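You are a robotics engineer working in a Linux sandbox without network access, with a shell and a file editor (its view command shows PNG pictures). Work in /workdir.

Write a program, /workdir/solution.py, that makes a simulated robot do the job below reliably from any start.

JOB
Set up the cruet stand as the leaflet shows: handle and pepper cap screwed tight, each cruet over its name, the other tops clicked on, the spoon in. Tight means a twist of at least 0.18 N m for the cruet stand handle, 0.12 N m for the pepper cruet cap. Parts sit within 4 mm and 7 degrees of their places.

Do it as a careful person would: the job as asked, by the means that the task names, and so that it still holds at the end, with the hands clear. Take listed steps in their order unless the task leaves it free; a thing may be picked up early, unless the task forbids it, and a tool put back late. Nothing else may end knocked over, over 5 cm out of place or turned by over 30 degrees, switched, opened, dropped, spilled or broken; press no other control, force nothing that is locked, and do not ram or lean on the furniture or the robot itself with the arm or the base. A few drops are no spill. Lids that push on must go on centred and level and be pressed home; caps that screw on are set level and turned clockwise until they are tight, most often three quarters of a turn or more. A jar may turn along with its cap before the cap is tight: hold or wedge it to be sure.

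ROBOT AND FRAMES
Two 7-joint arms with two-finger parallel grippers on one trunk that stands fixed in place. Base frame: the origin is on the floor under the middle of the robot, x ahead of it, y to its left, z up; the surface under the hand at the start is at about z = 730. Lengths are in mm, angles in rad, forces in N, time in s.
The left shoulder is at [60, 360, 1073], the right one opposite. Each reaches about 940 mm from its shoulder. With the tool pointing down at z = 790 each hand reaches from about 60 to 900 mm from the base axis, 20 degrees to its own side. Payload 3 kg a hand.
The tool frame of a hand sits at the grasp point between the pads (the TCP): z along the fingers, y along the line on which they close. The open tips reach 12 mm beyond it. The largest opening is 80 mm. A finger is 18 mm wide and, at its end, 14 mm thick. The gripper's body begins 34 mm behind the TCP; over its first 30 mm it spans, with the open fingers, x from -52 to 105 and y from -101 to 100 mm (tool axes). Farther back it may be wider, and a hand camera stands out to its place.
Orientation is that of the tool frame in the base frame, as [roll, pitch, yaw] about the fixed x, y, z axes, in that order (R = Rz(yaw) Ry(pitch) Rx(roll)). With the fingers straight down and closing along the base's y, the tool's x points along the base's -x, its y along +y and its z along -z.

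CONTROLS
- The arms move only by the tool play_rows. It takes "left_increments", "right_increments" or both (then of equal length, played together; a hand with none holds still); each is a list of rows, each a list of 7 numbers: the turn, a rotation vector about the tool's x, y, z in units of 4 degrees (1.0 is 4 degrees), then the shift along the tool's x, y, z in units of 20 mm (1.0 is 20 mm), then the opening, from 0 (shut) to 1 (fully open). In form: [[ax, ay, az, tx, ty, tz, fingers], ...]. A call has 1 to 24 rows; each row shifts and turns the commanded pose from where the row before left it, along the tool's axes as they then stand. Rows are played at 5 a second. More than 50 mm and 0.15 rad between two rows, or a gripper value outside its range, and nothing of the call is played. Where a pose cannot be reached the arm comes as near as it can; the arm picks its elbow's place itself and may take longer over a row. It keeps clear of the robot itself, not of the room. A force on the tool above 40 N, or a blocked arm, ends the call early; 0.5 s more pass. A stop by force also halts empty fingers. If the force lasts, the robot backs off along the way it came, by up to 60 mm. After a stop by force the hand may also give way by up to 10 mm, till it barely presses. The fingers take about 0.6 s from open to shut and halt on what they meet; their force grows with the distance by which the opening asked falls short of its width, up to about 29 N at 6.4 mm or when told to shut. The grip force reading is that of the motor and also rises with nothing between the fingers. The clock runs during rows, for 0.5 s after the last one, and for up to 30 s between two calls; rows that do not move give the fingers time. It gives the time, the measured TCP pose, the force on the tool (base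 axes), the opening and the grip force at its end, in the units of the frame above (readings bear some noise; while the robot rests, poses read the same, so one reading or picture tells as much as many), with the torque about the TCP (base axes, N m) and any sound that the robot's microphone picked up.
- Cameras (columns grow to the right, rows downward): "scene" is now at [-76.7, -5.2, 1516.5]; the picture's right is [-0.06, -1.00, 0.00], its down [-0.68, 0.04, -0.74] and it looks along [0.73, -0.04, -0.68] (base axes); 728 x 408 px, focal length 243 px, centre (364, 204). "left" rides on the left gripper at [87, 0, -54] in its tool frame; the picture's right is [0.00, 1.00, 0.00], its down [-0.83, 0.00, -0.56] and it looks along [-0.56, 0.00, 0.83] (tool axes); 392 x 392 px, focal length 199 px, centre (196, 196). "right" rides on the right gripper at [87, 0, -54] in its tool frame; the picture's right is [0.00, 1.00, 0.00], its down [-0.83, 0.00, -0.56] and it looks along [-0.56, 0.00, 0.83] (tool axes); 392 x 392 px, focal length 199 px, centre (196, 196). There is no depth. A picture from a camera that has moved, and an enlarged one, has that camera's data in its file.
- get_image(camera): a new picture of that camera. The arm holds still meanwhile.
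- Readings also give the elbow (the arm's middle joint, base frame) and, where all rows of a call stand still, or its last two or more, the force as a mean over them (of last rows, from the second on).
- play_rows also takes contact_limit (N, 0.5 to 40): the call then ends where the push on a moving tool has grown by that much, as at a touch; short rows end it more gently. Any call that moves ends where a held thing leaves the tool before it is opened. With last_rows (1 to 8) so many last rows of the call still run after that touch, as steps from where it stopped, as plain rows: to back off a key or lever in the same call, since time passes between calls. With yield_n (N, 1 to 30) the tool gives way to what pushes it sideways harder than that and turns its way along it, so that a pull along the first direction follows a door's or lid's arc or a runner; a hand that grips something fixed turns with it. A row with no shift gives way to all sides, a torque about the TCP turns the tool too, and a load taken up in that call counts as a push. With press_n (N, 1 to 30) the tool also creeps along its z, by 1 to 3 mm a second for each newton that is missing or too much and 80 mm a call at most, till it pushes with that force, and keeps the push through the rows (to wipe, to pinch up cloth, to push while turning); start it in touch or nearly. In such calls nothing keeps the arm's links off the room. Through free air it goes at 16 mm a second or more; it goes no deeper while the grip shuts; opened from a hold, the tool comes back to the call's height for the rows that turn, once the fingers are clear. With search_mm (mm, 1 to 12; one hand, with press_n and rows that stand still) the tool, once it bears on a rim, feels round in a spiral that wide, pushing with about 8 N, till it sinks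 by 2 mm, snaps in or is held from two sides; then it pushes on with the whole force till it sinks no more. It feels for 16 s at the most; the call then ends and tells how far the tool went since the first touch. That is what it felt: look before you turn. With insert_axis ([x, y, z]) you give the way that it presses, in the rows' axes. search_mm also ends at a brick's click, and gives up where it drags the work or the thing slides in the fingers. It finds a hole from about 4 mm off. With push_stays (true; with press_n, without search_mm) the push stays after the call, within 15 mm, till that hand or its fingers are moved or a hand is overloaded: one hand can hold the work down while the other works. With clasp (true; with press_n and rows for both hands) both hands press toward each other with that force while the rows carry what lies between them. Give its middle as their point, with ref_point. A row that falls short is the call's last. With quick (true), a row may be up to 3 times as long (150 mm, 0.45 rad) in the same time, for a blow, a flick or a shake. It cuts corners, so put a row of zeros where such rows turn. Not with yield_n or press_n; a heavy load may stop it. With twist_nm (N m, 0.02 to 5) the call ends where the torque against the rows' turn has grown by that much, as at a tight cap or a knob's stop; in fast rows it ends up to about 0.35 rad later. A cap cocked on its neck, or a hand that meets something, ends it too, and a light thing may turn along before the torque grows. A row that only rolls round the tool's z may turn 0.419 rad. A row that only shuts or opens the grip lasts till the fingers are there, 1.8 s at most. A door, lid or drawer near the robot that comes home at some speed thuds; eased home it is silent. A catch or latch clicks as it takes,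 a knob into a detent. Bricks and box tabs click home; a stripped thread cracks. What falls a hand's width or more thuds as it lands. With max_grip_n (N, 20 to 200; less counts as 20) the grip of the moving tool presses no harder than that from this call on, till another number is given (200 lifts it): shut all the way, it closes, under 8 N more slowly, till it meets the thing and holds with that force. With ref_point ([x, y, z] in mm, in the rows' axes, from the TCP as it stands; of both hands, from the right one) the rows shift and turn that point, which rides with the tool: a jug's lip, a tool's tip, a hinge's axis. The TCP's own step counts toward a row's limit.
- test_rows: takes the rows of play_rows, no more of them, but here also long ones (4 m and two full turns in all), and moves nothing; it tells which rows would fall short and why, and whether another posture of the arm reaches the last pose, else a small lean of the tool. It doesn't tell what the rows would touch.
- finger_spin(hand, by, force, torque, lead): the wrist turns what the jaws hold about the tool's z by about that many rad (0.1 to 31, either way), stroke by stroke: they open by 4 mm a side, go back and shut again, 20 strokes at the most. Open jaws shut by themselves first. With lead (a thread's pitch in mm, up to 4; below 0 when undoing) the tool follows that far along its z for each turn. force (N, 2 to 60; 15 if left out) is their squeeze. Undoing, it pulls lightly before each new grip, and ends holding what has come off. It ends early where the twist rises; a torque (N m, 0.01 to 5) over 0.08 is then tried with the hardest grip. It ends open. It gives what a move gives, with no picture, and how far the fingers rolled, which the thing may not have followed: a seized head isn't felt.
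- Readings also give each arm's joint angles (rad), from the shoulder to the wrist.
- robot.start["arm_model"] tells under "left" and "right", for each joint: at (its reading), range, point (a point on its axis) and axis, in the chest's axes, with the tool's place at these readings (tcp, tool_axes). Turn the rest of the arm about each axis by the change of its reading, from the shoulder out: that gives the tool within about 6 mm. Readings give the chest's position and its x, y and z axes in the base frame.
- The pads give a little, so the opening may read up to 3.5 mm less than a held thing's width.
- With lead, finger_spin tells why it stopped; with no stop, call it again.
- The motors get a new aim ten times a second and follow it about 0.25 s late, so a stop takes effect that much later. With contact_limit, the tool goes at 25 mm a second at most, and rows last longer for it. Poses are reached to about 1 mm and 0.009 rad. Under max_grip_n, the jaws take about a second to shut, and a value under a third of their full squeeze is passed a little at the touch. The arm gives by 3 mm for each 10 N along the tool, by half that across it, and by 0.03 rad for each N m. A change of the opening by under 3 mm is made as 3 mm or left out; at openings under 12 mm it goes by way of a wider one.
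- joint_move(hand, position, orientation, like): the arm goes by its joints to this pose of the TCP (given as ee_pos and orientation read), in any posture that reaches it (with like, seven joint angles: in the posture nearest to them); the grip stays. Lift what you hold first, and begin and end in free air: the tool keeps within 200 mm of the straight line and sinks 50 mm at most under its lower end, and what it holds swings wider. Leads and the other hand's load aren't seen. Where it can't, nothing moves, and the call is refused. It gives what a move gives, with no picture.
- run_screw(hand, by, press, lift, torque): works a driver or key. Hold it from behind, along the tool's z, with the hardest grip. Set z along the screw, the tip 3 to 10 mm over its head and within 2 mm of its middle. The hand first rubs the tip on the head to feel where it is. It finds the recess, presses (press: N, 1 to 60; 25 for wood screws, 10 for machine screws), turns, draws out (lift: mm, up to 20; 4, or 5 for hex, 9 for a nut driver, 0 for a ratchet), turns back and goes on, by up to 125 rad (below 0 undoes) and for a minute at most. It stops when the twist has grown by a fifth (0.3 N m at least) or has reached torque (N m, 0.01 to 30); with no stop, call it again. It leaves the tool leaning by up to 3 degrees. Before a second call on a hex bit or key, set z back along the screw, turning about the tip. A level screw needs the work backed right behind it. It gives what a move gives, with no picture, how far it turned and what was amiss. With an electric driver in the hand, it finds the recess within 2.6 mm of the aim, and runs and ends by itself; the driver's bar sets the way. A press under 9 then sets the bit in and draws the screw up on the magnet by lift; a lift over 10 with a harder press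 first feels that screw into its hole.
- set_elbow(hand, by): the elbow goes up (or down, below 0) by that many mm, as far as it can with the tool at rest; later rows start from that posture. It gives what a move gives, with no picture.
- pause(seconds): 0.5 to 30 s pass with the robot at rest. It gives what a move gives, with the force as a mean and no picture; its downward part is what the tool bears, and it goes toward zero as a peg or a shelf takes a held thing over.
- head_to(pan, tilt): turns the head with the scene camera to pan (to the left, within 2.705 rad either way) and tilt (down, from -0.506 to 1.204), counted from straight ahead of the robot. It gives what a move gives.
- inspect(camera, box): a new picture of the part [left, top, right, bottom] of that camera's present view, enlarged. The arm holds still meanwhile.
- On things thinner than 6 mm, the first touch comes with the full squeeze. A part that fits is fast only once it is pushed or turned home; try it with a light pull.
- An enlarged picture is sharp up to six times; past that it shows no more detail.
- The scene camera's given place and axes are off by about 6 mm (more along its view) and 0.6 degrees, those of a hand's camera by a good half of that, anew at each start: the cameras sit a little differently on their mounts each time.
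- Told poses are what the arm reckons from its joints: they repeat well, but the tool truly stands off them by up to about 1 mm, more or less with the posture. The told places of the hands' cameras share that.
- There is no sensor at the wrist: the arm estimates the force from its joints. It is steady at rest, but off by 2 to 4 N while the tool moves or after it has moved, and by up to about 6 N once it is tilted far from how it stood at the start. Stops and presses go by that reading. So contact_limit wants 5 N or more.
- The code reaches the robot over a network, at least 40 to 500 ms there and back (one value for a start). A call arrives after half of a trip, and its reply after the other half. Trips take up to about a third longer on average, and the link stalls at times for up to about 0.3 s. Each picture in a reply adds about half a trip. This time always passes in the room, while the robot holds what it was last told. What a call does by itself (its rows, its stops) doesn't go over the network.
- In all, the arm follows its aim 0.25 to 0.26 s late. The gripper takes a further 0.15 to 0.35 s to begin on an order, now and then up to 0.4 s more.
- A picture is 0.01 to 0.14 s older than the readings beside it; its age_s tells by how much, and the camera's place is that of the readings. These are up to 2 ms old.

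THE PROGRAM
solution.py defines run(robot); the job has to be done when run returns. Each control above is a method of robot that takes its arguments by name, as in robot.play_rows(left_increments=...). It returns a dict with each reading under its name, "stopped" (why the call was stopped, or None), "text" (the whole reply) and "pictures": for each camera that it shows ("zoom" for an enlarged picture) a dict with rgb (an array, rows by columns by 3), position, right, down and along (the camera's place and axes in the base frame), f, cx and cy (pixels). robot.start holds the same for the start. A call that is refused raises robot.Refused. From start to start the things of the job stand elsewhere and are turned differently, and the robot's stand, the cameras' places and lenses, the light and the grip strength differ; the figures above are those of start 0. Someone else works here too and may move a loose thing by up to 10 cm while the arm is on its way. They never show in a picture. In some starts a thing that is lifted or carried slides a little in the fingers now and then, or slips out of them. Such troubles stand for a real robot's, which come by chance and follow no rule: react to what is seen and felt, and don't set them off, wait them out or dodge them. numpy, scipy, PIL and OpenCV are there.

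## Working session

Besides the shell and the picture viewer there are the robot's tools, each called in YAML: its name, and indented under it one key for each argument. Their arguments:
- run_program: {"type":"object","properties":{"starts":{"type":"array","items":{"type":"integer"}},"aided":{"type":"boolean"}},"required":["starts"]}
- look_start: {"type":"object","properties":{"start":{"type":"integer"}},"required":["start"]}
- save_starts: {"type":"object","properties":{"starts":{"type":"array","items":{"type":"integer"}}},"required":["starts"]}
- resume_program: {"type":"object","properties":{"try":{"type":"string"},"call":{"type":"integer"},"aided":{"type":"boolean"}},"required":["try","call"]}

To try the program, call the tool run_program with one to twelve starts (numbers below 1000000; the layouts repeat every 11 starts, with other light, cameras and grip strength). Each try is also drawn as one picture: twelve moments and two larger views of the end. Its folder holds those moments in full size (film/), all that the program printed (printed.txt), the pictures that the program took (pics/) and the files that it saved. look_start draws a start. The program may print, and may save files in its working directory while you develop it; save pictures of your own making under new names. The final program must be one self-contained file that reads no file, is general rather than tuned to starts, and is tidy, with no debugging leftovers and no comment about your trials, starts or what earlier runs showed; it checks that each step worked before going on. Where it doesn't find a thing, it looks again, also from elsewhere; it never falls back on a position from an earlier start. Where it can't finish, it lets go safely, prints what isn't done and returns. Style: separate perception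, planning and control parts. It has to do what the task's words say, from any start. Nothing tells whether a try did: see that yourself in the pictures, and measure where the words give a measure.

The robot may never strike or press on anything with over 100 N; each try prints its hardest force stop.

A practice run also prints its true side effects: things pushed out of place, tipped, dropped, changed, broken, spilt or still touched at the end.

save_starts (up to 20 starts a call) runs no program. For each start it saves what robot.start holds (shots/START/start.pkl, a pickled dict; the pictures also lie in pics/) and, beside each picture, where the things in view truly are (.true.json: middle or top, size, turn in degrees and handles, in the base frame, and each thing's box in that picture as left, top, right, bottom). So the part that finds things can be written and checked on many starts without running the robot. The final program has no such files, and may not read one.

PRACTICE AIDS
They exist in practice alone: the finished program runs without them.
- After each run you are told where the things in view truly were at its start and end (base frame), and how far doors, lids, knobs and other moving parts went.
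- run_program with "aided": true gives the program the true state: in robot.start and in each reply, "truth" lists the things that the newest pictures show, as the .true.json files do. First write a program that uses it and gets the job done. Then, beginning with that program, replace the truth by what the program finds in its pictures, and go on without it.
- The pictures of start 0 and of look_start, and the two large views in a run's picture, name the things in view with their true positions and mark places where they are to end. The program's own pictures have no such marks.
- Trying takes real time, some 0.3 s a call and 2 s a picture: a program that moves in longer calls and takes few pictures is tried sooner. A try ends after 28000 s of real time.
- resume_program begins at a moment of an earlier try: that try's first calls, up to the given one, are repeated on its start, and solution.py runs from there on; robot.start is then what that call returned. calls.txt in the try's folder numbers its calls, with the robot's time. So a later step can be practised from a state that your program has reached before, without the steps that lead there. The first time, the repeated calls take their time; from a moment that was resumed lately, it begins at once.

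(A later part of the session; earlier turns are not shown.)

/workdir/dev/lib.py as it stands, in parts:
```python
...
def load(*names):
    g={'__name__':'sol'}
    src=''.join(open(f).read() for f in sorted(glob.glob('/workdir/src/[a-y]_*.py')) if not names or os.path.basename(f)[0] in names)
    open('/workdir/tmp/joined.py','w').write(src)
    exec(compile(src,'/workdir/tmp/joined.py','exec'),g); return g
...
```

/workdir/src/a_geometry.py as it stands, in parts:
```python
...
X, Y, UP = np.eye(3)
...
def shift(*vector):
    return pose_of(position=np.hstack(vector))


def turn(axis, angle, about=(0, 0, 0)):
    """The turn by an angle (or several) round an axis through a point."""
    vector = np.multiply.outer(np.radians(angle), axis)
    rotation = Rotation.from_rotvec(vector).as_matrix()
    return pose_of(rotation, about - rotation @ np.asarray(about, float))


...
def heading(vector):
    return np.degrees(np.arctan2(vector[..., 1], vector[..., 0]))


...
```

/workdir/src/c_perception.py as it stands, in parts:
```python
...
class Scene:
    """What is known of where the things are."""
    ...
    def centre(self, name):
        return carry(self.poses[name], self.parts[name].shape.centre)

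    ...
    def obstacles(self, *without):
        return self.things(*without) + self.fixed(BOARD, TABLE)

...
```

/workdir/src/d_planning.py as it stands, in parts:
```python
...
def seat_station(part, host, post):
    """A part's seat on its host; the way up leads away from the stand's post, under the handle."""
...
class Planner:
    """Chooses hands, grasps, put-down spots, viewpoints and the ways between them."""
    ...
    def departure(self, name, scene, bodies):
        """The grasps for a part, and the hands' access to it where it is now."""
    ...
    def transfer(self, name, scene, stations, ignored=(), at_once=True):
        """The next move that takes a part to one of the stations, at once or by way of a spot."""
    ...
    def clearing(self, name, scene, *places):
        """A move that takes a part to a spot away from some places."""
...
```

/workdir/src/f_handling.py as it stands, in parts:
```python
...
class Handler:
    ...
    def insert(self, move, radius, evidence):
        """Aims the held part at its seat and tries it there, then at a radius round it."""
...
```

View /workdir/tmp/a.png

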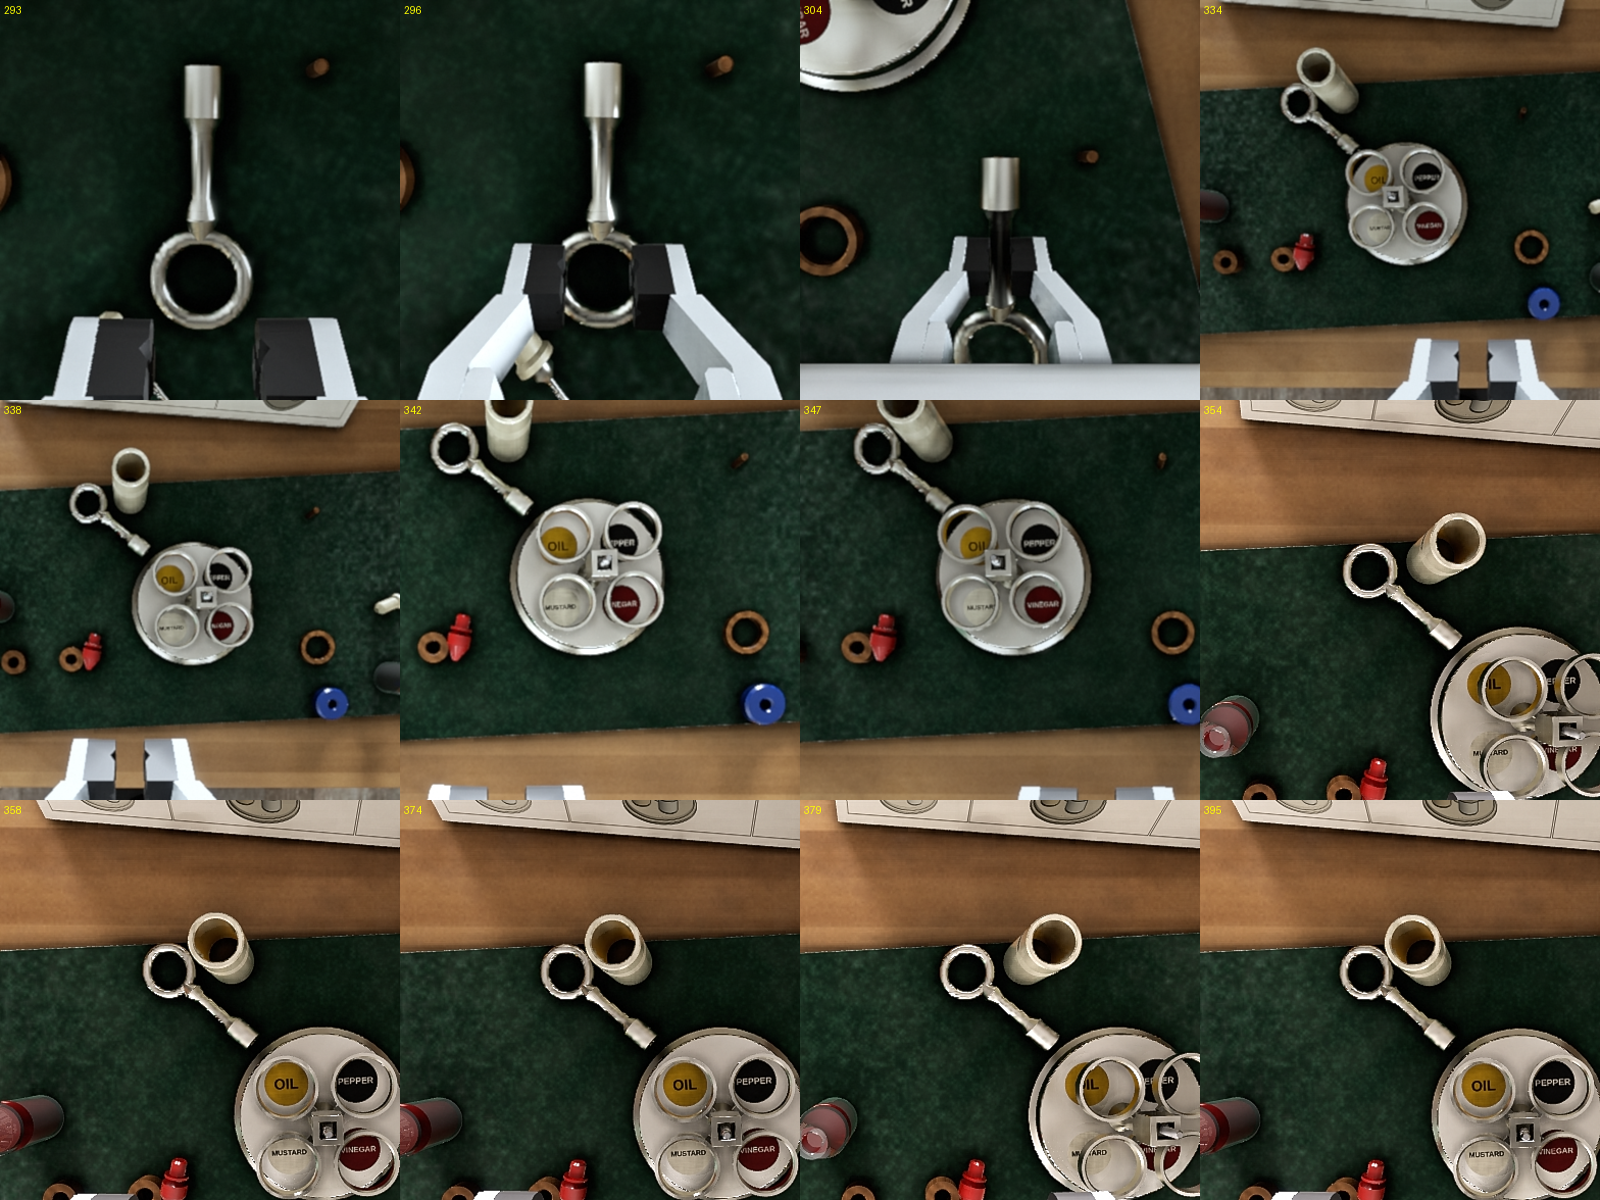

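run_program:
  starts: [133]
  aided: true

```text
start 133: the program ran to its end; ended at 2505 s after 1169 calls; force stops 0; side effects: none; picture: runs/041_start133/film.png
truly, at the start (base frame, mm): cruet stand base middle [758.0, 14.0, 782.0], turned -87.0 degrees; cruet ring frame middle [876.0, -281.0, 752.0], turned -63.0 degrees; oil cruet middle [683.0, 438.0, 747.0], turned 9.0 degrees; vinegar cruet middle [754.0, 251.0, 784.0], turned 121.0 degrees; pepper cruet middle [878.0, -8.0, 777.0], turned -109.0 degrees; mustard cruet middle [886.0, 91.0, 774.0], turned 139.0 degrees; mustard spoon middle [766.0, -240.0, 751.0], turned -153.0 degrees; cruet stand handle middle [805.0, -170.0, 749.0], turned -13.0 degrees; oil stopper middle [630.0, 352.0, 752.0], turned 63.0 degrees; vinegar stopper middle [700.0, 136.0, 752.0], turned 90.0 degrees; pepper cruet cap middle [660.0, -314.0, 755.0], turned 96.0 degrees; mustard cruet lid middle [638.0, -153.0, 750.0], turned 84.0 degrees; green baize board middle [758.0, 14.0, 758.0], turned -87.0 degrees
truly, at the end (base frame, mm): cruet stand base middle [759.0, 14.0, 782.0], turned -90.0 degrees; cruet ring frame middle [760.0, 15.0, 797.0], turned -90.0 degrees; oil cruet middle [787.0, 42.0, 798.0], turned 110.0 degrees; vinegar cruet middle [730.0, -14.0, 798.0], turned 93.0 degrees; pepper cruet middle [787.0, -13.0, 791.0], turned -94.0 degrees; mustard cruet middle [731.0, 43.0, 788.0], turned 144.0 degrees; mustard spoon middle [731.0, 43.0, 822.0], turned 66.0 degrees; cruet stand handle middle [759.0, 14.0, 866.0], turned 100.0 degrees; oil stopper middle [787.0, 42.0, 847.0], turned 100.0 degrees; vinegar stopper middle [730.0, -14.0, 850.0], turned -107.0 degrees; pepper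 cruet cap middle [787.0, -13.0, 829.0], turned -17.0 degrees; mustard cruet lid middle [731.0, 43.0, 822.0], turned 99.0 degrees
While trying to make room: the right hand lost what it held.
While trying to mount the vinegar cruet: the left hand lost what it held.
While trying to mount the vinegar stopper: the vinegar stopper is no longer where it was.
While trying to mount the vinegar stopper: the vinegar stopper is no longer where it was.
```

```bash
cd /workdir && cat dev/bench.py; grep -n "=====\|MISHAP" runs/041_start133/log.txt; cat dev/l.sh
```

```text
# study pairs of logged runs, with the true poses of the loose parts that they show
import sys,re; sys.argv=['x']+sys.argv[1:]; exec(open('dev/ov.py').read())
def pairs_of(run):
    d=sorted(glob.glob(f'/workdir/runs/{run}*'))[-1]; out=[]; cur=None
    for l in open(d+'/log.txt'):
        if l.startswith('study '): cur=[l[6:].split(' [')[0]]
        elif l.startswith('survey'): cur=None
        elif cur and l.startswith('    look'):
            cur.append(int(l.split()[1]))
            if len(cur)==3: out.append(tuple(cur)); cur=None
    return out
def true_of(s,n,V,t):
    part=s.parts[n]; B=s.things(n); best=None
    if n=='pepper cruet' and part is not PARTS[n]: return None
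    for az in range(0,360,20) if t['tilt']%180>3 or not part.shape.is_round else [0]:
        R=turn(UP,az)@turn(X,t['tilt']); p=placed(R,t['centre']-carry(R,part.shape.centre))
        f=fit(Body(part.shape,p),V,B,(1.5,1.5,1,1e-4,1e-4,25),(4,2.5,1.5,1))
        if np.linalg.norm(carry(f.pose,part.shape.centre)-t['centre'])<3.5 and (best is None or merit(f)>merit(best)): best=f
    return best
def cases(run):
    f=f'/workdir/tmp/bench_{run}.pkl'; Lg=logged(run)
    if not os.path.exists(f):
        out=[]; had=set()
        for name,a,b in pairs_of(run):
            s=scene_of(Lg[a]); V=[view_of(Lg[k]) for k in (a,b)]
            if name not in s.poses: continue
            for n in s.loose():
                t=Lg[a]['truth'].get(tname(n))
                if not t or np.linalg.norm(t['centre']-s.centre(name))>90: continue
                key=(n,tuple(t['centre']),n==name and a)
                if key in had: continue
                had.add(key); best=true_of(s,n,V,t)
                if best: out.append((n,a,b,best.pose,best.support,n==name))
        pickle.dump(out,open(f,'wb'))
    return Lg,pickle.load(open(f,'rb'))
RUNS=['035_start111','035_start112','035_start113','035_start114']+['036_start%d'%k for k in range(115,121)]
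1:===== find the things () call 0 [0s]
106:===== make room () call 161 [212s]
127:!!!!! MISHAP the right hand lost what it held
137:===== make room () call 194 [284s]
167:===== mount the frame () call 225 [349s]
214:===== mount the handle () call 268 [408s]
272:===== tighten the handle () call 329 [481s]
359:===== set the cap on () call 443 [683s]
418:===== tighten the cap () call 503 [751s]
479:===== mount the oil cruet () call 575 [907s]
531:===== mount the vinegar cruet () call 625 [978s]
558:!!!!! MISHAP the left hand lost what it held
569:===== mount the vinegar cruet () call 667 [1046s]
622:===== mount the pepper cruet () call 719 [1134s]
675:===== mount the mustard cruet () call 771 [1242s]
729:===== mount the oil stopper () call 824 [1328s]
787:===== mount the vinegar stopper () call 876 [1421s]
805:!!!!! MISHAP the vinegar stopper is no longer where it was
815:===== mount the vinegar stopper () call 906 [1509s]
827:!!!!! MISHAP the vinegar stopper is no longer where it was
837:===== mount the vinegar stopper () call 929 [1600s]
935:===== mount the mustard lid () call 1047 [1771s]
996:===== mount the spoon () call 1104 [1869s]
1054:===== check the stand () call 1157 [1960s]
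#!/bin/bash
# l.sh rundir-pattern from-pattern lines [width]
f=$(ls -d /workdir/runs/*$1* | tail -1)/log.txt
sed -n "/${2:-.}/,\$p" $f | grep -vE '^    look' | grep -vE '^    [0-9]+ play_ [lr] [0-9]+  \[.*\]  *$' | sed 's/ q \[[^]]*\]//; s/ Mz [-0-9.]*//; s/{.contact_limit.: \([0-9]*\)}/c\1/; s/row [0-9]* (\(left\|right\) hand): //' | grep -vE "${5:- joint }" | head -${3:-40} | cut -c1-${4:-170}
```

```bash
cd /workdir && cat dev/ov.py; sed -n 106,166p runs/041_start133/log.txt | cut -c1-200; sed -n 531,575p runs/041_start133/log.txt | cut -c1-200
```

```text
# ov.py RUN n[,n..] [radius name] : overlays of logged looks with the poses known at the next look
import sys; sys.path.insert(0,'dev'); from lib import *
g=load(); globals().update(g)
from PIL import Image
def logged(run):
    d=sorted(glob.glob(f'/workdir/runs/{run}*')+glob.glob(f'/workdir/runs/*start{run}'))[-1]; V=pickle.load(open(d+'/views.pkl','rb')); fs=sorted(glob.glob(d+'/pics/*zoom.png'),key=lambda f:int(os.path.basename(f).split('_')[0]))[-len(V):]
    return {v['n']:{**v,'file':f} for v,f in zip(V,fs)}
def scene_of(v):
    s=Scene(); s.poses=dict(v['poses']); s.held=v['held'] and (Held(*v['held']) if len(v['held'])==5 else Held(*v['held'][:2],v['held'][3],v['held'][2],v['held'][2])); s.on_stand=list(v['on'])
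    if s.held and not isinstance(s.held.fits,list): s.held=s.held._replace(fits=[s.held.fits])
    if v['capped']: s.parts['pepper cruet']=[0,CAPPED,LOOSELY_CAPPED][v['capped']]
    return s
def view_of(v):
    c=Camera.__new__(Camera); c.error,c.gain,c.mount=v['error'],v['gain'],v['mount']; s=scene_of(v)
    return View(c,{**v['pic'],'rgb':np.array(Image.open(v['file']).convert('RGB'))},v['tool'],v['width'],s.load(v['hand']))
if __name__=='sol' and sys.argv[0].endswith('ov.py'):
    Lg=logged(sys.argv[1]); ims=[]; ks=sorted(Lg)
    for n in map(int,sys.argv[2].split(',')):
        v=Lg[n]; w=view_of(v); s=scene_of(v); nx=scene_of(Lg[ks[min(ks.index(n)+1,len(ks)-1)]])
        if (nx.held and nx.held.name)==(s.held and s.held.name) and nx.parts==s.parts: s=nx
        B=[s.body(k) for k in s.poses if k not in ('board','leaflet',s.held and s.held.name)]
        if s.held: B.append(Body(s.parts[s.held.name].shape,w.tool@s.held.grip)); w.riders=w.riders[:3]
        ims.append(label(overlay(g,w,B,size=int(os.environ.get('S',392)),others=B),str(n)))
    sheet(ims,int(os.environ.get('C',min(len(ims),3))))
===== make room () call 161 [212s]
study pepper cruet [232s]
    163 play_ r 11  [ 786.8  -85.7 1004. ] az-0 l32 r180 F [0.  1.5 1.5] Mz 0.02 w 80.1 q [ 1.6 -0.5  0.5 -2.4]  
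    look 165 pic 37
    167 play_ r 9  [ 785.6   73.5 1003.7] az0 l32 r180 F [0.4 0.6 2.2] Mz -0.18 w 80.1 q [ 1.1 -0.6  0.8 -2.2]  
    look 169 pic 38
   find pepper cruet True s0.46 err [-1.5  1.8  1. ] t0/0 y-0/-109@0
reach_for pepper cruet right [873.   -7.1 815.2] az15 l50 r180 -> [ 664.8 -228.2  818.2] az-30 l50 r180 [255s]
    170 play_ r 3  [ 785.7   73.4 1003.9] az0 l32 r180 F [0.4 0.5 2.2] Mz -0.16 w 37.4 q [ 1.1 -0.6  0.8 -2.2]  
    172 play_ r 8  [836.3 -17.5 933.1] az15 l50 r180 F [2.  0.6 2.7] Mz 0.06 w 37.4 q [ 1.3 -0.9  0.1 -2.2]  
    173 play_ r 1  [835.9 -16.3 931.8] az14 l50 r180 F [2.1 0.3 3. ] Mz 0.0 w 37.4 q [ 1.3 -0.9  0.  -2.1]  
    look 175 pic 39
   refit pepper cruet True s0.45 err [-1.   0.9  1. ] t0/0 y-0/-109@0
    176 play_ r 4  [836.3 -16.4 848. ] az15 l50 r180 F [1.5 0.9 1.7] Mz -0.11 w 37.4 q [ 1.2 -0.9 -0.1 -2. ]  
    look 178 pic 40
   refit pepper cruet True s0.46 err [-1.1  0.4  1. ] t0/0 y-0/-109@0
    179 play_ r 10 {'contact_limit': 8} [868.  -10.3 819.8] az15 l50 r180 F [ 1.4 -0.3  2.9] Mz -0.01 w 37.4 q [ 0.9 -0.8  0.1 -2.2]  
    180 play_ r 2 {'contact_limit': 8} [872.8  -8.2 815.5] az15 l50 r180 F [0.7 0.3 3.2] Mz -0.17 w 37.4 q [ 0.9 -0.8  0.1 -2.3]  
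    181 play_ r 3  [872.9  -8.3 816. ] az15 l50 r180 F [1.  0.  4.5] Mz -0.17 w 25.7 q [ 0.9 -0.8  0.1 -2.3]  
    183 play_ r 4  [873.5  -8.1 844.7] az15 l50 r180 F [0.8 0.1 1.8] Mz -0.09 w 0.0 q [ 1.  -0.8  0.1 -2.3] row 4 (right hand): the held thing left the tool 
    184 play_ r 3  [873.5  -8.2 844.5] az15 l50 r180 F [0.7 0.1 1.7] Mz -0.11 w 37.0 q [ 1.  -0.8  0.1 -2.3]  
!!!!! MISHAP the right hand lost what it held
recover [274s]
    186 play_ r 22 {'contact_limit': 10} [836.3 -18.4 936.3] az15 l50 r180 F [1.7 0.8 1.4] Mz -0.18 w 37.0 q [ 1.3 -0.9  0.1 -2.2]  
find_stand [277s]
    188 play_ r 10  [ 665.7  -63.5 1011. ] az0 l32 r180 F [ 1.1 -0.4  2.2] Mz -0.01 w 37.0 q [ 2.  -0.7  0.4 -2.1]  
    look 190 pic 41
    192 play_ r 9  [ 666.9   93.8 1009.9] az0 l32 r180 F [1.6 0.4 2.1] Mz -0.05 w 37.0 q [ 1.6 -0.7  0.7 -2. ]  
    look 194 pic 42
   find_stand True err [-1.9  0.8  1. ] t0/0 y3/-87@0
   notice_strays ['base']
===== make room () call 194 [284s]
study pepper cruet [301s]
    196 play_ r 7  [ 788.2   71.3 1004.8] az-0 l32 r180 F [ 1.  -0.1  1.3] Mz -0.03 w 37.0 q [ 1.1 -0.6  0.8 -2.3]  
    look 198 pic 43
    200 play_ r 9  [ 786.3  -87.5 1003.7] az-0 l32 r180 F [2.2 0.7 1.2] Mz -0.07 w 37.0 q [ 1.6 -0.6  0.5 -2.3]  
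    look 202 pic 44
   find pepper cruet True s0.46 err [-1.9  0.5  1. ] t0/0 y0/-109@0
reach_for pepper cruet right [872.7  -9.5 815.2] az15 l50 r180 -> [ 664.8 -228.2  818.2] az-30 l50 r180 [320s]
    204 play_ r 7  [836.2 -19.4 932.7] az16 l50 r180 F [ 0.6 -0.4  2.1] Mz -0.08 w 37.0 q [ 1.3 -0.9  0.  -2.2]  
    205 play_ r 1  [835.6 -19.7 932.5] az16 l50 r180 F [ 1.  -0.6  2.3] Mz -0.09 w 37.0 q [ 1.4 -0.9  0.  -2.2]  
    look 207 pic 45
   refit pepper cruet True s0.46 err [-1.8 -0.   1. ] t0/0 y0/-109@0
    208 play_ r 4  [835.4 -20.4 848.5] az15 l50 r180 F [1.8 0.9 2.3] Mz 0.01 w 37.0 q [ 1.2 -0.9 -0.1 -2. ]  
    look 210 pic 46
   refit pepper cruet True s0.46 err [-1.7 -0.3  1. ] t0/0 y0/-109@0
    211 play_ r 10 {'contact_limit': 8} [867.3 -12.5 819.7] az16 l50 r180 F [1.  0.7 2.2] Mz -0.1 w 37.0 q [ 1.  -0.8  0.1 -2.2]  
    212 play_ r 2 {'contact_limit': 8} [872.3  -9.2 815.7] az16 l50 r180 F [1.6 0.6 2.2] Mz -0.01 w 37.0 q [ 0.9 -0.8  0.1 -2.3]  
    213 play_ r 3  [872.6  -9.4 816. ] az15 l50 r180 F [1.6 0.5 4.6] Mz -0.07 w 25.7 q [ 0.9 -0.8  0.1 -2.3]  
    215 play_ r 4  [872.9 -10.1 843.8] az16 l50 r180 F [2.  0.1 0.6] Mz -0.02 w 25.7 q [ 1.  -0.8  0.1 -2.3]  
    look 217 pic 47
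   refit_held pepper cruet s0.63 seen 112 err [-1.7 -0.6  1.4] t0/0 y0/-109@0 in tool [-53.1   0.5  48.6] lean 50.2
put_down pepper cruet right [872.7  -9.5 815.2] az15 l50 r180 -> [ 664.8 -228.2  818.2] az-30 l50 r180 [338s]
    219 play_ r 15  [ 663.8 -227.5  860.4] az-31 l50 r180 F [1.2 0.1 0.5] Mz -0.17 w 25.7 q [ 2.2 -0.7 -0.1 -1.3]  
    look 221 pic 48
   refit_held pepper cruet s0.62 seen 116 err [-1.1  0.7  2.2] t0/1 y-45/-155@0 in tool [-53.   -0.   49.1] lean 50.0
    222 play_ r 7 {'contact_limit': 8} [ 665.1 -228.6  830. ] az-30 l50 r180 F [ 1.9 -0.6  1.8] Mz -0.17 w 25.7 q [ 2.2 -0.7 -0.1 -1.2]  
    223 play_ r 21 {'contact_limit': 6} [ 665.7 -229.1  816.6] az-30 l50 r180 F [1.9 0.3 3. ] Mz -0.28 w 25.7 q [ 2.2 -0.7 -0.1 -1.2] row 9 (right hand): touch 
let_go [346s]
    224 play_ r 3  [ 665.7 -229.   816.6] az-30 l50 r180 F [1.9 0.4 2.7] Mz -0.28 w 36.7 q [ 2.2 -0.7 -0.1 -1.2]  
    225 play_ r 5  [ 631.8 -209.9  848.4] az-30 l50 r180 F [ 2.2 -0.6  1.8] Mz -0.2 w 36.7 q [ 2.3 -0.7 -0.1 -1.2]  
===== mount the vinegar cruet () call 625 [978s]
study vinegar cruet [978s]
    626 play_ l 13  [ 570.2   92.1 1099.2] az-102 l60 r180 F [-0.7 -1.5  1.3] Mz 0.02 w 30.8 q [2.1 1.1 1.2 1.1]  
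    627 joint l 0  [ 570.   171.4 1100. ] az-0 l32 r180 F [-2.7  2.2 -1.9] Mz 0.04 w 30.8 q [ 2.4 -0.3  0.4 -2.6]  
    630 play_ l 8  [ 663.9  172.1 1009.7] az0 l32 r180 F [-2.5 -1.2 -1.7] Mz 0.2 w 30.8 q [ 2.2 -0.7  0.3 -2.2]  
    look 632 pic 100
    634 play_ l 9  [ 663.6  330.3 1010.5] az0 l32 r180 F [-1.3 -1.6 -1.1] Mz 0.35 w 30.8 q [ 2.3 -0.3  0.2 -2.9]  
    look 636 pic 101
   find vinegar cruet True s0.52 err [-0.8 -0.4  1. ] t0/0 y-16/121@0
reach_for vinegar cruet left [746.6 248.7 823.5] az14 l60 r180 -> [722.4 -14.7 837.5] az0 l60 r180 [995s]
    637 play_ l 8  [ 569.7  330.2 1100.3] az0 l32 r180 F [-2.3 -0.8 -2.1] Mz 0.27 w 30.8 q [ 2.6  0.2  0.4 -3.2]  
    638 joint l 0  [ 569.5  238.2 1099.9] az14 l60 r180 F [-4.1  0.5  0. ] Mz 0.13 w 30.8 q [ 2.5 -1.7  0.5 -1.2]  
    641 play_ l 11  [706.1 237.3 933.9] az14 l60 r180 F [-4.2  0.7 -0.2] Mz -0.02 w 30.8 q [ 2.  -2.2  0.4 -0.6]  
    642 play_ l 1  [704.1 238.9 934. ] az14 l60 r180 F [-4.   0.4 -0.2] Mz 0.0 w 30.8 q [ 2.  -2.2  0.4 -0.6]  
    look 644 pic 102
   refit vinegar cruet True s0.55 err [-0.7 -0.9  1. ] t0/0 y-16/121@0
    645 play_ l 4  [704.8 237.7 848.7] az14 l60 r180 F [-4.2  1.   0.4] Mz -0.06 w 30.8 q [ 2.  -2.3  0.5 -0.4]  
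    look 647 pic 103
   refit vinegar cruet True s0.56 err [-0.4 -0.8  1. ] t0/0 y-16/121@0
    648 play_ l 10 {'contact_limit': 8} [740.5 246.8 827.5] az14 l60 r180 F [-2.9  0.6  0.9] Mz 0.0 w 30.8 q [ 1.8 -2.3  0.5 -0.4]  
    649 play_ l 2 {'contact_limit': 8} [746.8 248.1 823.6] az14 l60 r180 F [-4.1  0.3  0.1] Mz -0.13 w 30.8 q [ 1.8 -2.3  0.5 -0.4]  
    650 play_ l 3  [746.9 248.2 825.5] az14 l60 r180 F [-5.4  0.4  4.9] Mz -0.12 w 19.6 q [ 1.8 -2.4  0.5 -0.3]  
    652 play_ l 4  [747.3 248.6 851.1] az14 l60 r180 F [-4.4  0.3 -1.6] Mz 0.09 w 19.6 q [ 1.8 -2.3  0.4 -0.4]  
    look 654 pic 104
   refit_held vinegar cruet s0.54 seen 90 err [ 0.1 -1.1  2.7] t0/1 y-16/123@0 in tool [-65.7   0.6  47.2] lean 59.9
insert vinegar cruet left [746.6 248.7 823.5] az14 l60 r180 -> [722.4 -14.7 837.5] az0 l60 r180 [1016s]
    656 play_ l 14  [730.1 145.7 879.3] az10 l60 r180 F [-4.7 -1.2 -0.7] Mz 0.11 w 0.0 q [ 1.8 -2.1  0.4 -0.6] row 6 (left hand): the held thing left the tool 
!!!!! MISHAP the left hand lost what it held
recover [1018s]
    658 play_ l 3  [730.2 145.6 879.1] az9 l60 r180 F [-4.5 -1.  -0.9] Mz 0.11 w 9.9 q [ 1.8 -2.1  0.4 -0.6]  
    659 play_ l 23 {'contact_limit': 10} [687.2 137.8 963.6] az10 l60 r180 F [-4.5 -1.1 -3.1] Mz 0.11 w 9.9 q [ 2.  -2.   0.4 -0.8]  
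find_stand [1021s]
    661 play_ l 7  [ 669.2   92.5 1008.2] az-0 l32 r180 F [-2.2  1.4 -0.5] Mz -0.01 w 9.9 q [ 2.1 -0.6  0.4 -2.2]  
    look 663 pic 105
    665 play_ l 9  [ 669.5  -65.5 1008.2] az0 l32 r180 F [-1.1  1.  -0.9] Mz 0.01 w 9.9 q [ 1.7 -0.7  0.6 -2. ]  
    look 667 pic 106
   find_stand True err [-0.4 -0.4  1. ] t0/0 y0/-90@0
   notice_strays ['base', 'frame', 'handle', 'oil cruet']
===== mount the vinegar cruet () call 667 [1046s]
study vinegar cruet [1046s]
    669 play_ l 8  [ 648.7   66.3 1010.8] az0 l32 r180 F [-0.7 -1.1 -0.2] Mz 0.11 w 9.9 q [ 2.1 -0.7  0.4 -2.1]  
    look 671 pic 107
    673 play_ l 9  [ 649.2  225.7 1010.6] az-0 l32 r180 F [-3.6  0.8 -2.6] Mz 0.1 w 9.9 q [ 2.3 -0.5  0.2 -2.5]  
    look 675 pic 108
   find vinegar cruet True s0.53 err [-0.5 -0.8  1. ] t0/0 y0/122@0
```

```bash
cd /workdir && sed -n 787,935p runs/041_start133/log.txt | cut -c1-190
```

```text
===== mount the vinegar stopper () call 876 [1421s]
study vinegar stopper [1421s]
    877 play_ l 13  [ 571.1   97.7 1099.7] az-90 l60 r180 F [-2.6  2.2  2.7] Mz 0.19 w 33.0 q [2.2 1.2 1.1 1.1]  
    878 joint l 0  [ 569.6   56.6 1099.7] az0 l32 r180 F [-1.9  1.2 -1.6] Mz 0.14 w 33.0 q [ 2.2 -0.6  0.6 -2.1]  
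    881 play_ l 8  [609.3  56.  979.3] az-0 l32 r180 F [-3.3  2.2  0.3] Mz -0.07 w 33.0 q [ 2.2 -0.5  0.3 -2.2]  
    look 883 pic 149
    885 play_ l 9  [609.  213.9 978.2] az0 l32 r180 F [-2.4  0.1  0.7] Mz 0.21 w 33.0 q [ 2.4 -0.6  0.1 -2.3]  
    look 887 pic 150
   find vinegar stopper True s0.65 err [-0.  -0.9  1.6] t91/91 y-102/85@0
reach_for vinegar stopper left [699.  131.2 760.6] az-102 l1 r0 -> [654.2 -70.8 763.6] az0 l1 r0 [1444s]
    888 play_ l 3  [609.  213.9 978.1] az0 l32 r180 F [-2.5  0.   0.8] Mz 0.22 w 53.0 q [ 2.4 -0.6  0.1 -2.3]  
    890 play_ l 14  [697.9 131.3 895.7] az-101 l1 r0 F [-1.3 -0.5 -0.4] Mz 0.06 w 53.0 q [ 1.7  0.4  0.9 -1.7]  
    891 play_ l 1  [697.9 131.4 895.9] az-101 l1 r0 F [-1.2 -0.5 -0.5] Mz 0.06 w 53.0 q [ 1.7  0.4  0.9 -1.7]  
    look 893 pic 151
   refit vinegar stopper True s0.69 err [-0.1 -0.2  1.6] t91/91 y-102/85@0
    894 play_ l 4  [698.9 131.  811.2] az-102 l1 r0 F [ 0.3  1.8 -1.5] Mz 0.05 w 53.0 q [ 1.7  0.5  0.7 -1.7]  
    look 896 pic 152
   refit vinegar stopper False s0.07 err [168.9  33.8  13.6] t91/91 y-102/177@0
!!!!! MISHAP the vinegar stopper is no longer where it was
recover [1455s]
    898 play_ l 22 {'contact_limit': 10} [697.5 131.1 921.3] az-102 l1 r0 F [-1.6 -0.5 -1.8] Mz 0.15 w 53.0 q [ 1.7  0.4  0.9 -1.6]  
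find_stand [1458s]
    900 play_ l 14  [ 669.3   92.2 1007.3] az-0 l32 r180 F [-3.2  1.  -1.9] Mz 0.02 w 53.0 q [ 2.1 -0.3  0.3 -2.4]  
    look 902 pic 153
    904 play_ l 9  [ 669.1  -65.9 1008.7] az-0 l32 r180 F [-2.4  1.1  1.9] Mz 0.11 w 53.0 q [ 1.7 -0.2  0.5 -2.3]  
    look 906 pic 154
   find_stand True err [-0.1 -0.6  1. ] t0/0 y0/-90@0
   notice_strays ['base', 'frame', 'handle', 'oil cruet', 'vinegar cruet', 'pepper cruet', 'mustard cruet', 'oil stopper']
===== mount the vinegar stopper () call 906 [1509s]
study vinegar stopper [1509s]
    908 play_ l 8  [610.4  56.4 979.1] az-0 l32 r180 F [-1.9  1.1  0.6] Mz 0.11 w 53.0 q [ 2.2 -0.5  0.2 -2.2]  
    look 910 pic 155
    912 play_ l 9  [610.7 214.9 979.4] az0 l32 r180 F [-3.3  0.5  0.2] Mz 0.04 w 53.0 q [ 2.4 -0.6  0.1 -2.4]  
    look 914 pic 156
   find vinegar stopper True s0.28 err [171.   34.1  13.6] t91/91 y-102/177@0
reach_for vinegar stopper left [699.  132.2 760.6] az-102 l1 r0 -> [654.2 -70.8 763.6] az0 l1 r0 [1538s]
    916 play_ l 14  [698.3 132.5 895.6] az-102 l1 r0 F [-1.   1.8  0.3] Mz 0.07 w 53.0 q [ 1.7  0.4  0.9 -1.7]  
    917 play_ l 1  [698.4 132.2 896. ] az-102 l1 r0 F [-0.7  1.6 -0.3] Mz 0.02 w 53.0 q [ 1.7  0.4  0.9 -1.7]  
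    look 919 pic 157
   refit vinegar stopper False s0.07 err [171.   34.1  13.6] t91/91 y-102/177@0
!!!!! MISHAP the vinegar stopper is no longer where it was
recover [1545s]
    921 play_ l 23 {'contact_limit': 10} [ 697.   132.2 1005.3] az-102 l1 r0 F [-0.1  1.9 -1. ] Mz 0.16 w 53.0 q [ 1.6  0.3  1.1 -1.6]  
find_stand [1548s]
    923 play_ l 14  [ 669.6   91.5 1008.6] az-0 l32 r180 F [-1.1  0.3  1.3] Mz 0.16 w 53.0 q [ 2.1 -0.3  0.3 -2.4]  
    look 925 pic 158
    927 play_ l 9  [ 668.9  -66.  1007.6] az-0 l32 r180 F [-2.9  1.5 -0.1] Mz -0.03 w 53.0 q [ 1.7 -0.2  0.5 -2.3]  
    look 929 pic 159
   find_stand True err [-0.1 -0.8  1. ] t0/0 y0/-90@0
   notice_strays ['base', 'frame', 'handle', 'oil cruet', 'vinegar cruet', 'pepper cruet', 'mustard cruet', 'oil stopper']
===== mount the vinegar stopper () call 929 [1600s]
study vinegar stopper [1600s]
    931 play_ l 8  [611.2  56.8 979. ] az0 l32 r180 F [-1.5  0.8 -0.2] Mz 0.24 w 53.0 q [ 2.2 -0.5  0.3 -2.2]  
    look 933 pic 160
    935 play_ l 9  [610.7 215.3 979.5] az0 l32 r180 F [-0.9  1.8  0.7] Mz -0.07 w 53.0 q [ 2.4 -0.5  0.1 -2.4]  
    look 937 pic 161
   find vinegar stopper False s0.28 err [171.   34.1  13.6] t91/91 y-102/177@0
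survey [1620s]
    938 play_ l 8  [ 569.8  215.4 1100.1] az0 l32 r180 F [-1.5  4.7 -1.9] Mz -0.08 w 53.0 q [ 2.4 -0.8  0.6 -2.3]  
    939 joint l 0  [ 570.5  344.2 1126.8] az-0 l25 r180 F [-2.5 -0.8 -1.2] Mz 0.19 w 53.0 q [ 2.4 -0.1  0.6 -3. ]  
    942 play_ l 7  [ 679.   344.6 1127. ] az-0 l25 r180 F [-1.5  1.1  0.6] Mz 0.0 w 53.0 q [ 2.1 -0.   0.6 -3.1]  
    look 944 pic 162
    look 946 pic 163
    look 948 pic 164
    look 950 pic 165
    952 play_ l 13  [ 630.7   83.7 1128.2] az0 l25 r180 F [-3.3  2.   1.9] Mz -0.07 w 53.0 q [ 2.  -0.3  0.7 -2.5]  
    look 954 pic 166
    look 956 pic 167
    look 958 pic 168
    look 960 pic 169
    961 play_ l 5  [ 570.1   83.9 1128.4] az0 l25 r180 F [-1.8 -0.1 -0.9] Mz 0.16 w 53.0 q [ 2.2 -0.3  0.7 -2.4]  
    962 joint l 0  [ 499.   449.9 1150.2] az-0 l20 r180 F [-1.1  1.5 -0.1] Mz 0.18 w 53.0 q [ 2.5 -0.2  0.8 -3.2]  
    964 play_ r 3  [ 499.8 -450.1 1149.6] az-0 l20 r180 F [-0.5  1.6  1.5] Mz -0.19 w 44.0 q [ 2.5 -0.1  0.8 -3.3]  
    965 joint r 0  [ 570.3 -316.1 1128. ] az-1 l25 r180 F [0.1 0.3 1.8] Mz -0.22 w 44.0 q [ 2.4 -0.1  0.6 -3. ]  
    968 play_ r 7  [ 679.7 -315.6 1127.7] az-0 l25 r180 F [-0.2  2.4  0.9] Mz -0.28 w 44.0 q [ 2.1 -0.1  0.6 -3. ]  
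    look 970 pic 170
    look 972 pic 171
    look 974 pic 172
    look 976 pic 173
    978 play_ r 13  [ 629.6  -54.6 1129.3] az0 l25 r180 F [0.1 0.4 0.7] Mz -0.13 w 44.0 q [ 1.9 -0.3  0.8 -2.4]  
    look 980 pic 174
    look 982 pic 175
    look 984 pic 176
    look 986 pic 177
   track base True 16 views s0.41/0.00 seen 9619/0 err [-1.7  1.1  1.7] t0/0 y-0/-90@0
   find vinegar stopper True s0.67 err [-1.9 -0.4  1.6] t91/91 y-4/177@0
    987 play_ r 5  [ 569.9  -55.  1129.1] az1 l25 r180 F [-0.5  1.5  1.3] Mz -0.19 w 44.0 q [ 2.1 -0.3  0.7 -2.4]  
    988 joint r 0  [ 500.4 -449.4 1150.1] az0 l20 r180 F [0.1 0.9 0.6] Mz -0.27 w 44.0 q [ 2.5 -0.2  0.9 -3.2]  
    990 play_ l 3  [ 500.2  450.1 1149.9] az0 l20 r180 F [-1.3  1.3 -0.7] Mz -0.03 w 53.0 q [ 2.5 -0.2  0.9 -3.2]  
    991 joint l 0  [ 437.9  180.1 1100.5] az0 l32 r180 F [-0.9  2.4  1.2] Mz 0.02 w 53.0 q [ 2.8 -0.4  0.5 -2.4]  
    994 play_ l 8  [437.7 179.7 966.8] az0 l32 r180 F [-2.9  0.7  1.1] Mz 0.09 w 53.0 q [ 2.9 -0.7  0.1 -2. ]  
    look 996 pic 178
    998 play_ l 9  [438.   21.8 967.1] az0 l32 r180 F [-4.3  1.3  0.8] Mz 0.04 w 53.0 q [ 2.5 -0.9  0.4 -1.6]  
    look 1000 pic 179
   find vinegar stopper True s0.77 err [-0.7 -0.8  1.6] t91/91 y-3/177@0
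reach_for vinegar stopper right [528.2  98.6 751.6] az87 l1 r0 -> [719.3 -10.4 853.7] az-15 l90 r180 [1691s]
    1001 play_ l 8  [ 438.9   22.3 1099.3] az0 l32 r180 F [-2.8  1.7 -0.4] Mz 0.04 w 53.0 q [ 2.5 -0.3  0.6 -2.1]  
    1002 joint l 0  [ 499.9  449.7 1150. ] az-0 l20 r180 F [-2.2  1.9 -0.3] Mz 0.13 w 53.0 q [ 2.5 -0.2  0.8 -3.2]  
    1004 play_ r 3  [ 499.6 -449.7 1149.8] az0 l20 r180 F [-0.1  0.9  1.7] Mz -0.06 w 30.8 q [ 2.5 -0.2  0.9 -3.2]  
    1005 play_ r 3  [ 499.6 -449.7 1149.9] az0 l20 r180 F [-0.2  0.9  1.6] Mz -0.06 w 30.8 q [ 2.5 -0.2  0.9 -3.2]  
    1006 joint r 0  [ 528.3   30.5 1100.2] az87 l1 r0 F [-0.4  1.4  1.8] Mz -0.04 w 30.8 q [ 1.8  0.   1.2 -0.9]  
    1009 play_ r 11  [529.1  97.2 886.6] az87 l1 r0 F [-0.7  0.9 -0.1] Mz -0.1 w 30.8 q [ 1.8  0.1  0.8 -0.8]  
    1010 play_ r 1  [527.6  98.  886.5] az87 l1 r0 F [-0.4  0.7 -0.2] Mz -0.13 w 30.8 q [ 1.8  0.1  0.8 -0.8]  
    look 1012 pic 180
   refit vinegar stopper True s0.70 err [-1.4 -0.2  1.6] t91/91 y-3/177@0
    1013 play_ r 4  [528.   98.2 801.6] az87 l1 r0 F [-0.2 -0.1  0.6] Mz -0.2 w 30.8 q [ 1.8  0.1  0.6 -0.8]  
    look 1015 pic 181
   refit vinegar stopper True s0.70 err [-1.5  0.   1.6] t91/91 y-2/177@0
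    1016 play_ r 9 {'contact_limit': 8} [527.3  98.9 759. ] az87 l1 r0 F [-0.4  0.4  1.9] Mz 0.01 w 30.8 q [ 1.8  0.1  0.6 -0.8]  
    1017 play_ r 2 {'contact_limit': 8} [527.5  99.4 752.1] az87 l1 r0 F [-0.3  1.4  0.9] Mz 0.02 w 30.8 q [ 1.8  0.1  0.6 -0.8]  
    1018 play_ r 3  [527.5  99.3 752. ] az87 l1 r0 F [-0.3  1.3  0.9] Mz 0.03 w 19.4 q [ 1.8  0.1  0.6 -0.8]  
    1020 play_ r 4  [527.6  98.9 781.3] az87 l1 r0 F [ 0.6  1.4 -0.5] Mz -0.04 w 19.4 q [ 1.8  0.1  0.6 -0.8]  
    look 1022 pic 182
   refit_held vinegar stopper s0.72 seen 76 err [-1.7  0.1  1.5] t91/92 y-3/177@0 in tool [-24.1   0.6  10. ] lean 90.1
insert vinegar stopper right [528.2  98.6 751.6] az87 l1 r0 -> [719.3 -10.4 853.7] az-15 l90 r180 [1715s]
    1023 play_ r 16  [ 527.8   29.9 1099.8] az87 l1 r0 F [-0.4  1.3 -0.4] Mz 0.02 w 19.4 q [ 1.8  0.   1.2 -0.9]  
    1024 joint r 0  [ 569.7  -31.1 1100.3] az-15 l90 r180 F [ 1.1 -1.4  1.2] Mz -0.19 w 19.4 q [ 2.3 -1.9  1.2 -0.7]  
    1027 play_ r 11  [698.7 -31.7 915.4] az-15 l90 r180 F [ 0.8 -0.8  2. ] Mz -0.28 w 19.1 q [ 1.8 -1.9  1.  -0.4]  
    look 1029 pic 183
   refit_held vinegar stopper s0.79 seen 74 err [-1.9  1.2  0.1] t0/1 y75/-107@0 in tool [-24.1   0.6  10. ] lean 90.1
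   track base True 1 views s0.48/0.49 seen 799/790 err [-1.9  0.9  0.5] t0/0 y1/-90@0
   track_host True err [-2.8  0.4  0.5] t0/0 y1/93@0
    1030 play_ r 4  [699.1 -32.  881.2] az-15 l90 r180 F [ 1.8 -1.   2.8] Mz -0.24 w 19.1 q [ 1.8 -1.9  1.  -0.3]  
    look 1032 pic 184
   refit_held vinegar stopper s0.81 seen 68 err [-2.7  0.8  0.8] t0/1 y75/-107@0 in tool [-23.9   0.8   9.7] lean 90.2
   track base True 2 views s0.47/0.47 seen 1909/1095 err [-2.1  1.1  0.7] t0/0 y1/-90@0
   track_host True err [-3.   0.6  0.7] t0/0 y1/93@0
    1033 play_ r 4  [719.5 -10.7 869.5] az-15 l90 r180 F [ 0.7 -0.5  2.5] Mz -0.35 w 19.1 q [ 1.7 -1.8  1.  -0.4]  
    look 1035 pic 185
   refit_held vinegar stopper s0.56 seen 70 err [-2.5  0.5  0.1] t0/0 y74/-107@0 in tool [-24.1   0.5   9.7] lean 90.1
   track base True 3 views s0.47/0.49 seen 2730/821 err [-2.1  1.1  0.4] t0/0 y1/-90@0
   track_host True err [-3.1  0.8  0.3] t0/0 y1/93@0
    1036 play_ r 1  [720.6  -9.3 870.5] az-15 l90 r180 F [0.7 0.  1.4] Mz -0.44 w 19.1 q [ 1.7 -1.9  1.  -0.4]  
    1037 play_ r 20 {'contact_limit': 6} [720.3 -10.2 853.4] az-15 l90 r180 F [ 0.9 -0.9  3.4] Mz -0.03 w 19.1 q [ 1.6 -1.8  1.  -0.4] row 12 (right hand): touch 
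   sink vinegar stopper True short 0.9
    1038 play_ r 8 {'press_n': 14} [720.6 -10.4 853.1] az-15 l91 r180 F [-0.1 -0.3 13.5] Mz -0.11 w 19.1 q [ 1.6 -1.9  1.  -0.4]  
    1039 play_ r 8 {'press_n': 24} [721.1  -9.9 851.7] az-15 l91 r180 F [-3.1 -1.2 24.4] Mz -0.21 w 19.1 q [ 1.6 -1.8  1.  -0.4]  {'heard': 'snap'}
    1040 play_ r 8 {'press_n': 1} [719.7 -10.6 853.2] az-15 l90 r180 F [ 1.8 -0.5  1.1] Mz -0.21 w 19.1 q [ 1.6 -1.8  1.  -0.4]  
let_go [1763s]
    1041 play_ r 3  [720.  -10.5 854.1] az-15 l90 r180 F [ 1.8 -0.6  2.1] Mz -0.18 w 31.2 q [ 1.6 -1.8  1.  -0.4]  
    1042 play_ r 6  [671.4   2.2 853.3] az-15 l90 r180 F [ 2.  -0.1  1.9] Mz -0.51 w 31.2 q [ 1.8 -1.8  1.1 -0.4]  
check_seat vinegar stopper [1765s]
    look 1044 pic 186
    1045 play_ r 4  [670.9   2.7 937.7] az-15 l90 r180 F [ 2.3 -0.7  1. ] Mz -0.33 w 31.2 q [ 1.9 -1.8  1.  -0.5]  
    look 1047 pic 187
   track base True 2 views s0.41/0.44 seen 2630/1115 err [-3.3  1.2  1. ] t0/0 y0/-90@0
   track_host True err [-3.   0.6  0.9] t0/0 y0/93@0
   is_seated vinegar stopper True s0.65 seen 227 off [ 0.1  0.  -0.1] 0.2 err [-3.2  0.7  0.4] t0/0 y0/-107@0
===== mount the mustard lid () call 1047 [1771s]
```

```bash
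cd /workdir && export OMP_NUM_THREADS=1 OPENBLAS_NUM_THREADS=1 && cat dev/lib.py | head -60; cat > tmp/rep133.py <<'EOF'
import sys; sys.path.insert(0,'dev'); from lib import *
g=load(); globals().update(g)
import time
st=pickle.load(open('runs/041_start133/state268.pkl','rb'))
s=Scene(); vars(s).update(st['scene']); P=Planner(st['start'])
h=s.poses['handle']; c=s.centre('handle'); print(c, heading(h[:3,2]))
new=turn(UP,48-heading(h[:3,2]),c)@h; new=shift(856-c[0],116-c[1],0)@new; s.poses['handle']=new
print(s.centre('handle'), {n:s.centre(n).round() for n in s.poses})
part=s.parts['handle']; stations=[seat_station(part,s.poses['base'],s.centre('base'))]
def count(name,ign=()):
    gr,src=P.departure(name,s,s.obstacles(name,*ign)); return {h:int(np.isfinite(a.cost).sum()) for h,a in src.items()}
t=time.time()
print('handle',count('handle'),'w/o mustard',count('handle',['mustard cruet']),'w/o stand',count('handle',['base','frame']),'w/o both',count('handle',['base','frame','mustard cruet']),'w/o leaflet',count('handle',['leaflet','mustard cruet']))
print('mustard',count('mustard cruet'),count('mustard cruet',['handle']),count('mustard cruet',['base','frame']),count('mustard cruet',['leaflet']))
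print(P.transfer('handle',s,stations,['mustard cruet']) is not None, P.clearing('mustard cruet',s,s.centre('handle'),s.centre('base')) is not None, time.time()-t)
EOF
python tmp/rep133.py
```

```text
import pickle,glob,sys,time,os
def load(*names):
    g={'__name__':'sol'}
    src=''.join(open(f).read() for f in sorted(glob.glob('/workdir/src/[a-y]_*.py')) if not names or os.path.basename(f)[0] in names)
    open('/workdir/tmp/joined.py','w').write(src)
    exec(compile(src,'/workdir/tmp/joined.py','exec'),g); return g
import numpy as np, cv2
np.set_printoptions(suppress=True,linewidth=200,precision=2)
TRUE={'base':'cruet stand base','frame':'cruet ring frame','handle':'cruet stand handle','pepper cap':'pepper cruet cap','mustard lid':'mustard cruet lid','spoon':'mustard spoon','board':'green baize board','leaflet':'cruet stand leaflet'}
def tname(n): return TRUE.get(n,n)
def overlay(g,view,bodies,about=None,rad=None,size=392,others=()):
    im=np.clip(view.rgb*view.camera.gain,0,255).astype(np.uint8)[...,::-1]
    if about is None: c=view.size/2; h=view.size[0]/2
    else:
        c,sc=view.project(about); h=rad*sc
    k=size/(2*h); M=np.array([[k,0,-(c[0]-h-0.5)*k-0.5],[0,k,-(c[1]-h-0.5)*k-0.5]])
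    im=cv2.warpAffine(im,M,(size,size),flags=cv2.INTER_CUBIC)
    for b in bodies:
        L=view.visible_outline(b,[o for o in others if o is not b])
        uv=(view.project(g['carry'](b.pose,L.point))[0]-(c-h))*k
        for (u,v),col in zip(uv,L.inside):
            if 0<=u<size and 0<=v<size: im[max(int(v-.5),0):int(v+1.5),max(int(u-.5),0):int(u+1.5)]=(255,255,0) if col==10 else (255,0,255)
    return im
def sheet(ims,cols,path='/workdir/tmp/a.png'):
    ims=list(ims)
    while len(ims)%cols: ims.append(ims[0]*0)
    cv2.imwrite(path,np.vstack([np.hstack(ims[i:i+cols]) for i in range(0,len(ims),cols)]))
def label(im,t):
    im=np.ascontiguousarray(im); cv2.putText(im,t,(3,12),0,0.42,(0,0,0),3); cv2.putText(im,t,(3,12),0,0.42,(0,255,255),1); return im
PAL=np.array([(0,255,255),(0,0,255),(0,0,0),(90,90,90),(0,0,0),(255,255,255),(255,0,0),(0,0,0),(30,90,150),(0,90,0),(0,0,0)],float)
def classes(g,view):
    return (g['colour_shares'](view.rgb*view.camera.gain)@PAL).clip(0,255).astype(np.uint8)
def views_of(g,s):
    d=pickle.load(open(f'/workdir/data/{s}.pkl','rb')); cams={}; V=[]
    for v in d['views']:
        cam=cams.setdefault(v['hand'],g['Camera'](v['pic'],v['tool']))
        w=g['View'](cam,v['pic'],v['tool'],v['opening']); w.tag=v['tag']; w.hand=v['hand']; V.append(w)
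    return d['truth'],cams,V
def true_pose(g,T,n,guess=None):
    t=T[tname(n)]; sh=g['PARTS'][n].shape
    if t['tilt']<3: R=g['turn'](g['UP'],t['yaw'])
    else: R=g['placed'](guess,(0,0,0))
    P=g['placed'](R,np.array(t['centre'],float)-g['carry'](R,sh.centre))
    if t['tilt']<3: P[2,3]=741.7
    return P
[ 803.1  -167.25  750.73] -103.00482858170882
[856.   116.   750.73] {'board': array([756.,  15., 737.]), 'leaflet': array([1086.,   33.,  859.]), 'base': array([756.,  15., 783.]), 'frame': array([756.,  15., 798.]), 'mustard lid': array([ 635., -152.,  751.]), 'oil stopper': array([629., 352., 754.]), 'vinegar stopper': array([699., 136., 754.]), 'oil cruet': array([682., 438., 750.]), 'vinegar cruet': array([753., 251., 785.]), 'handle': array([856., 116., 751.]), 'spoon': array([ 764., -238.,  752.]), 'mustard cruet': array([885.,  91., 775.]), 'pepper cap': array([ 658., -313.,  756.]), 'pepper cruet': array([ 669., -231.,  779.])}
handle {'left': 0, 'right': 0} w/o mustard {'left': 0, 'right': 0} w/o stand {'left': 15, 'right': 0} w/o both {'left': 15, 'right': 0} w/o leaflet {'left': 0, 'right': 0}
mustard {'left': 70, 'right': 0} {'left': 70, 'right': 0} {'left': 130, 'right': 0} {'left': 70, 'right': 0}
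False True 16.230509996414185
```

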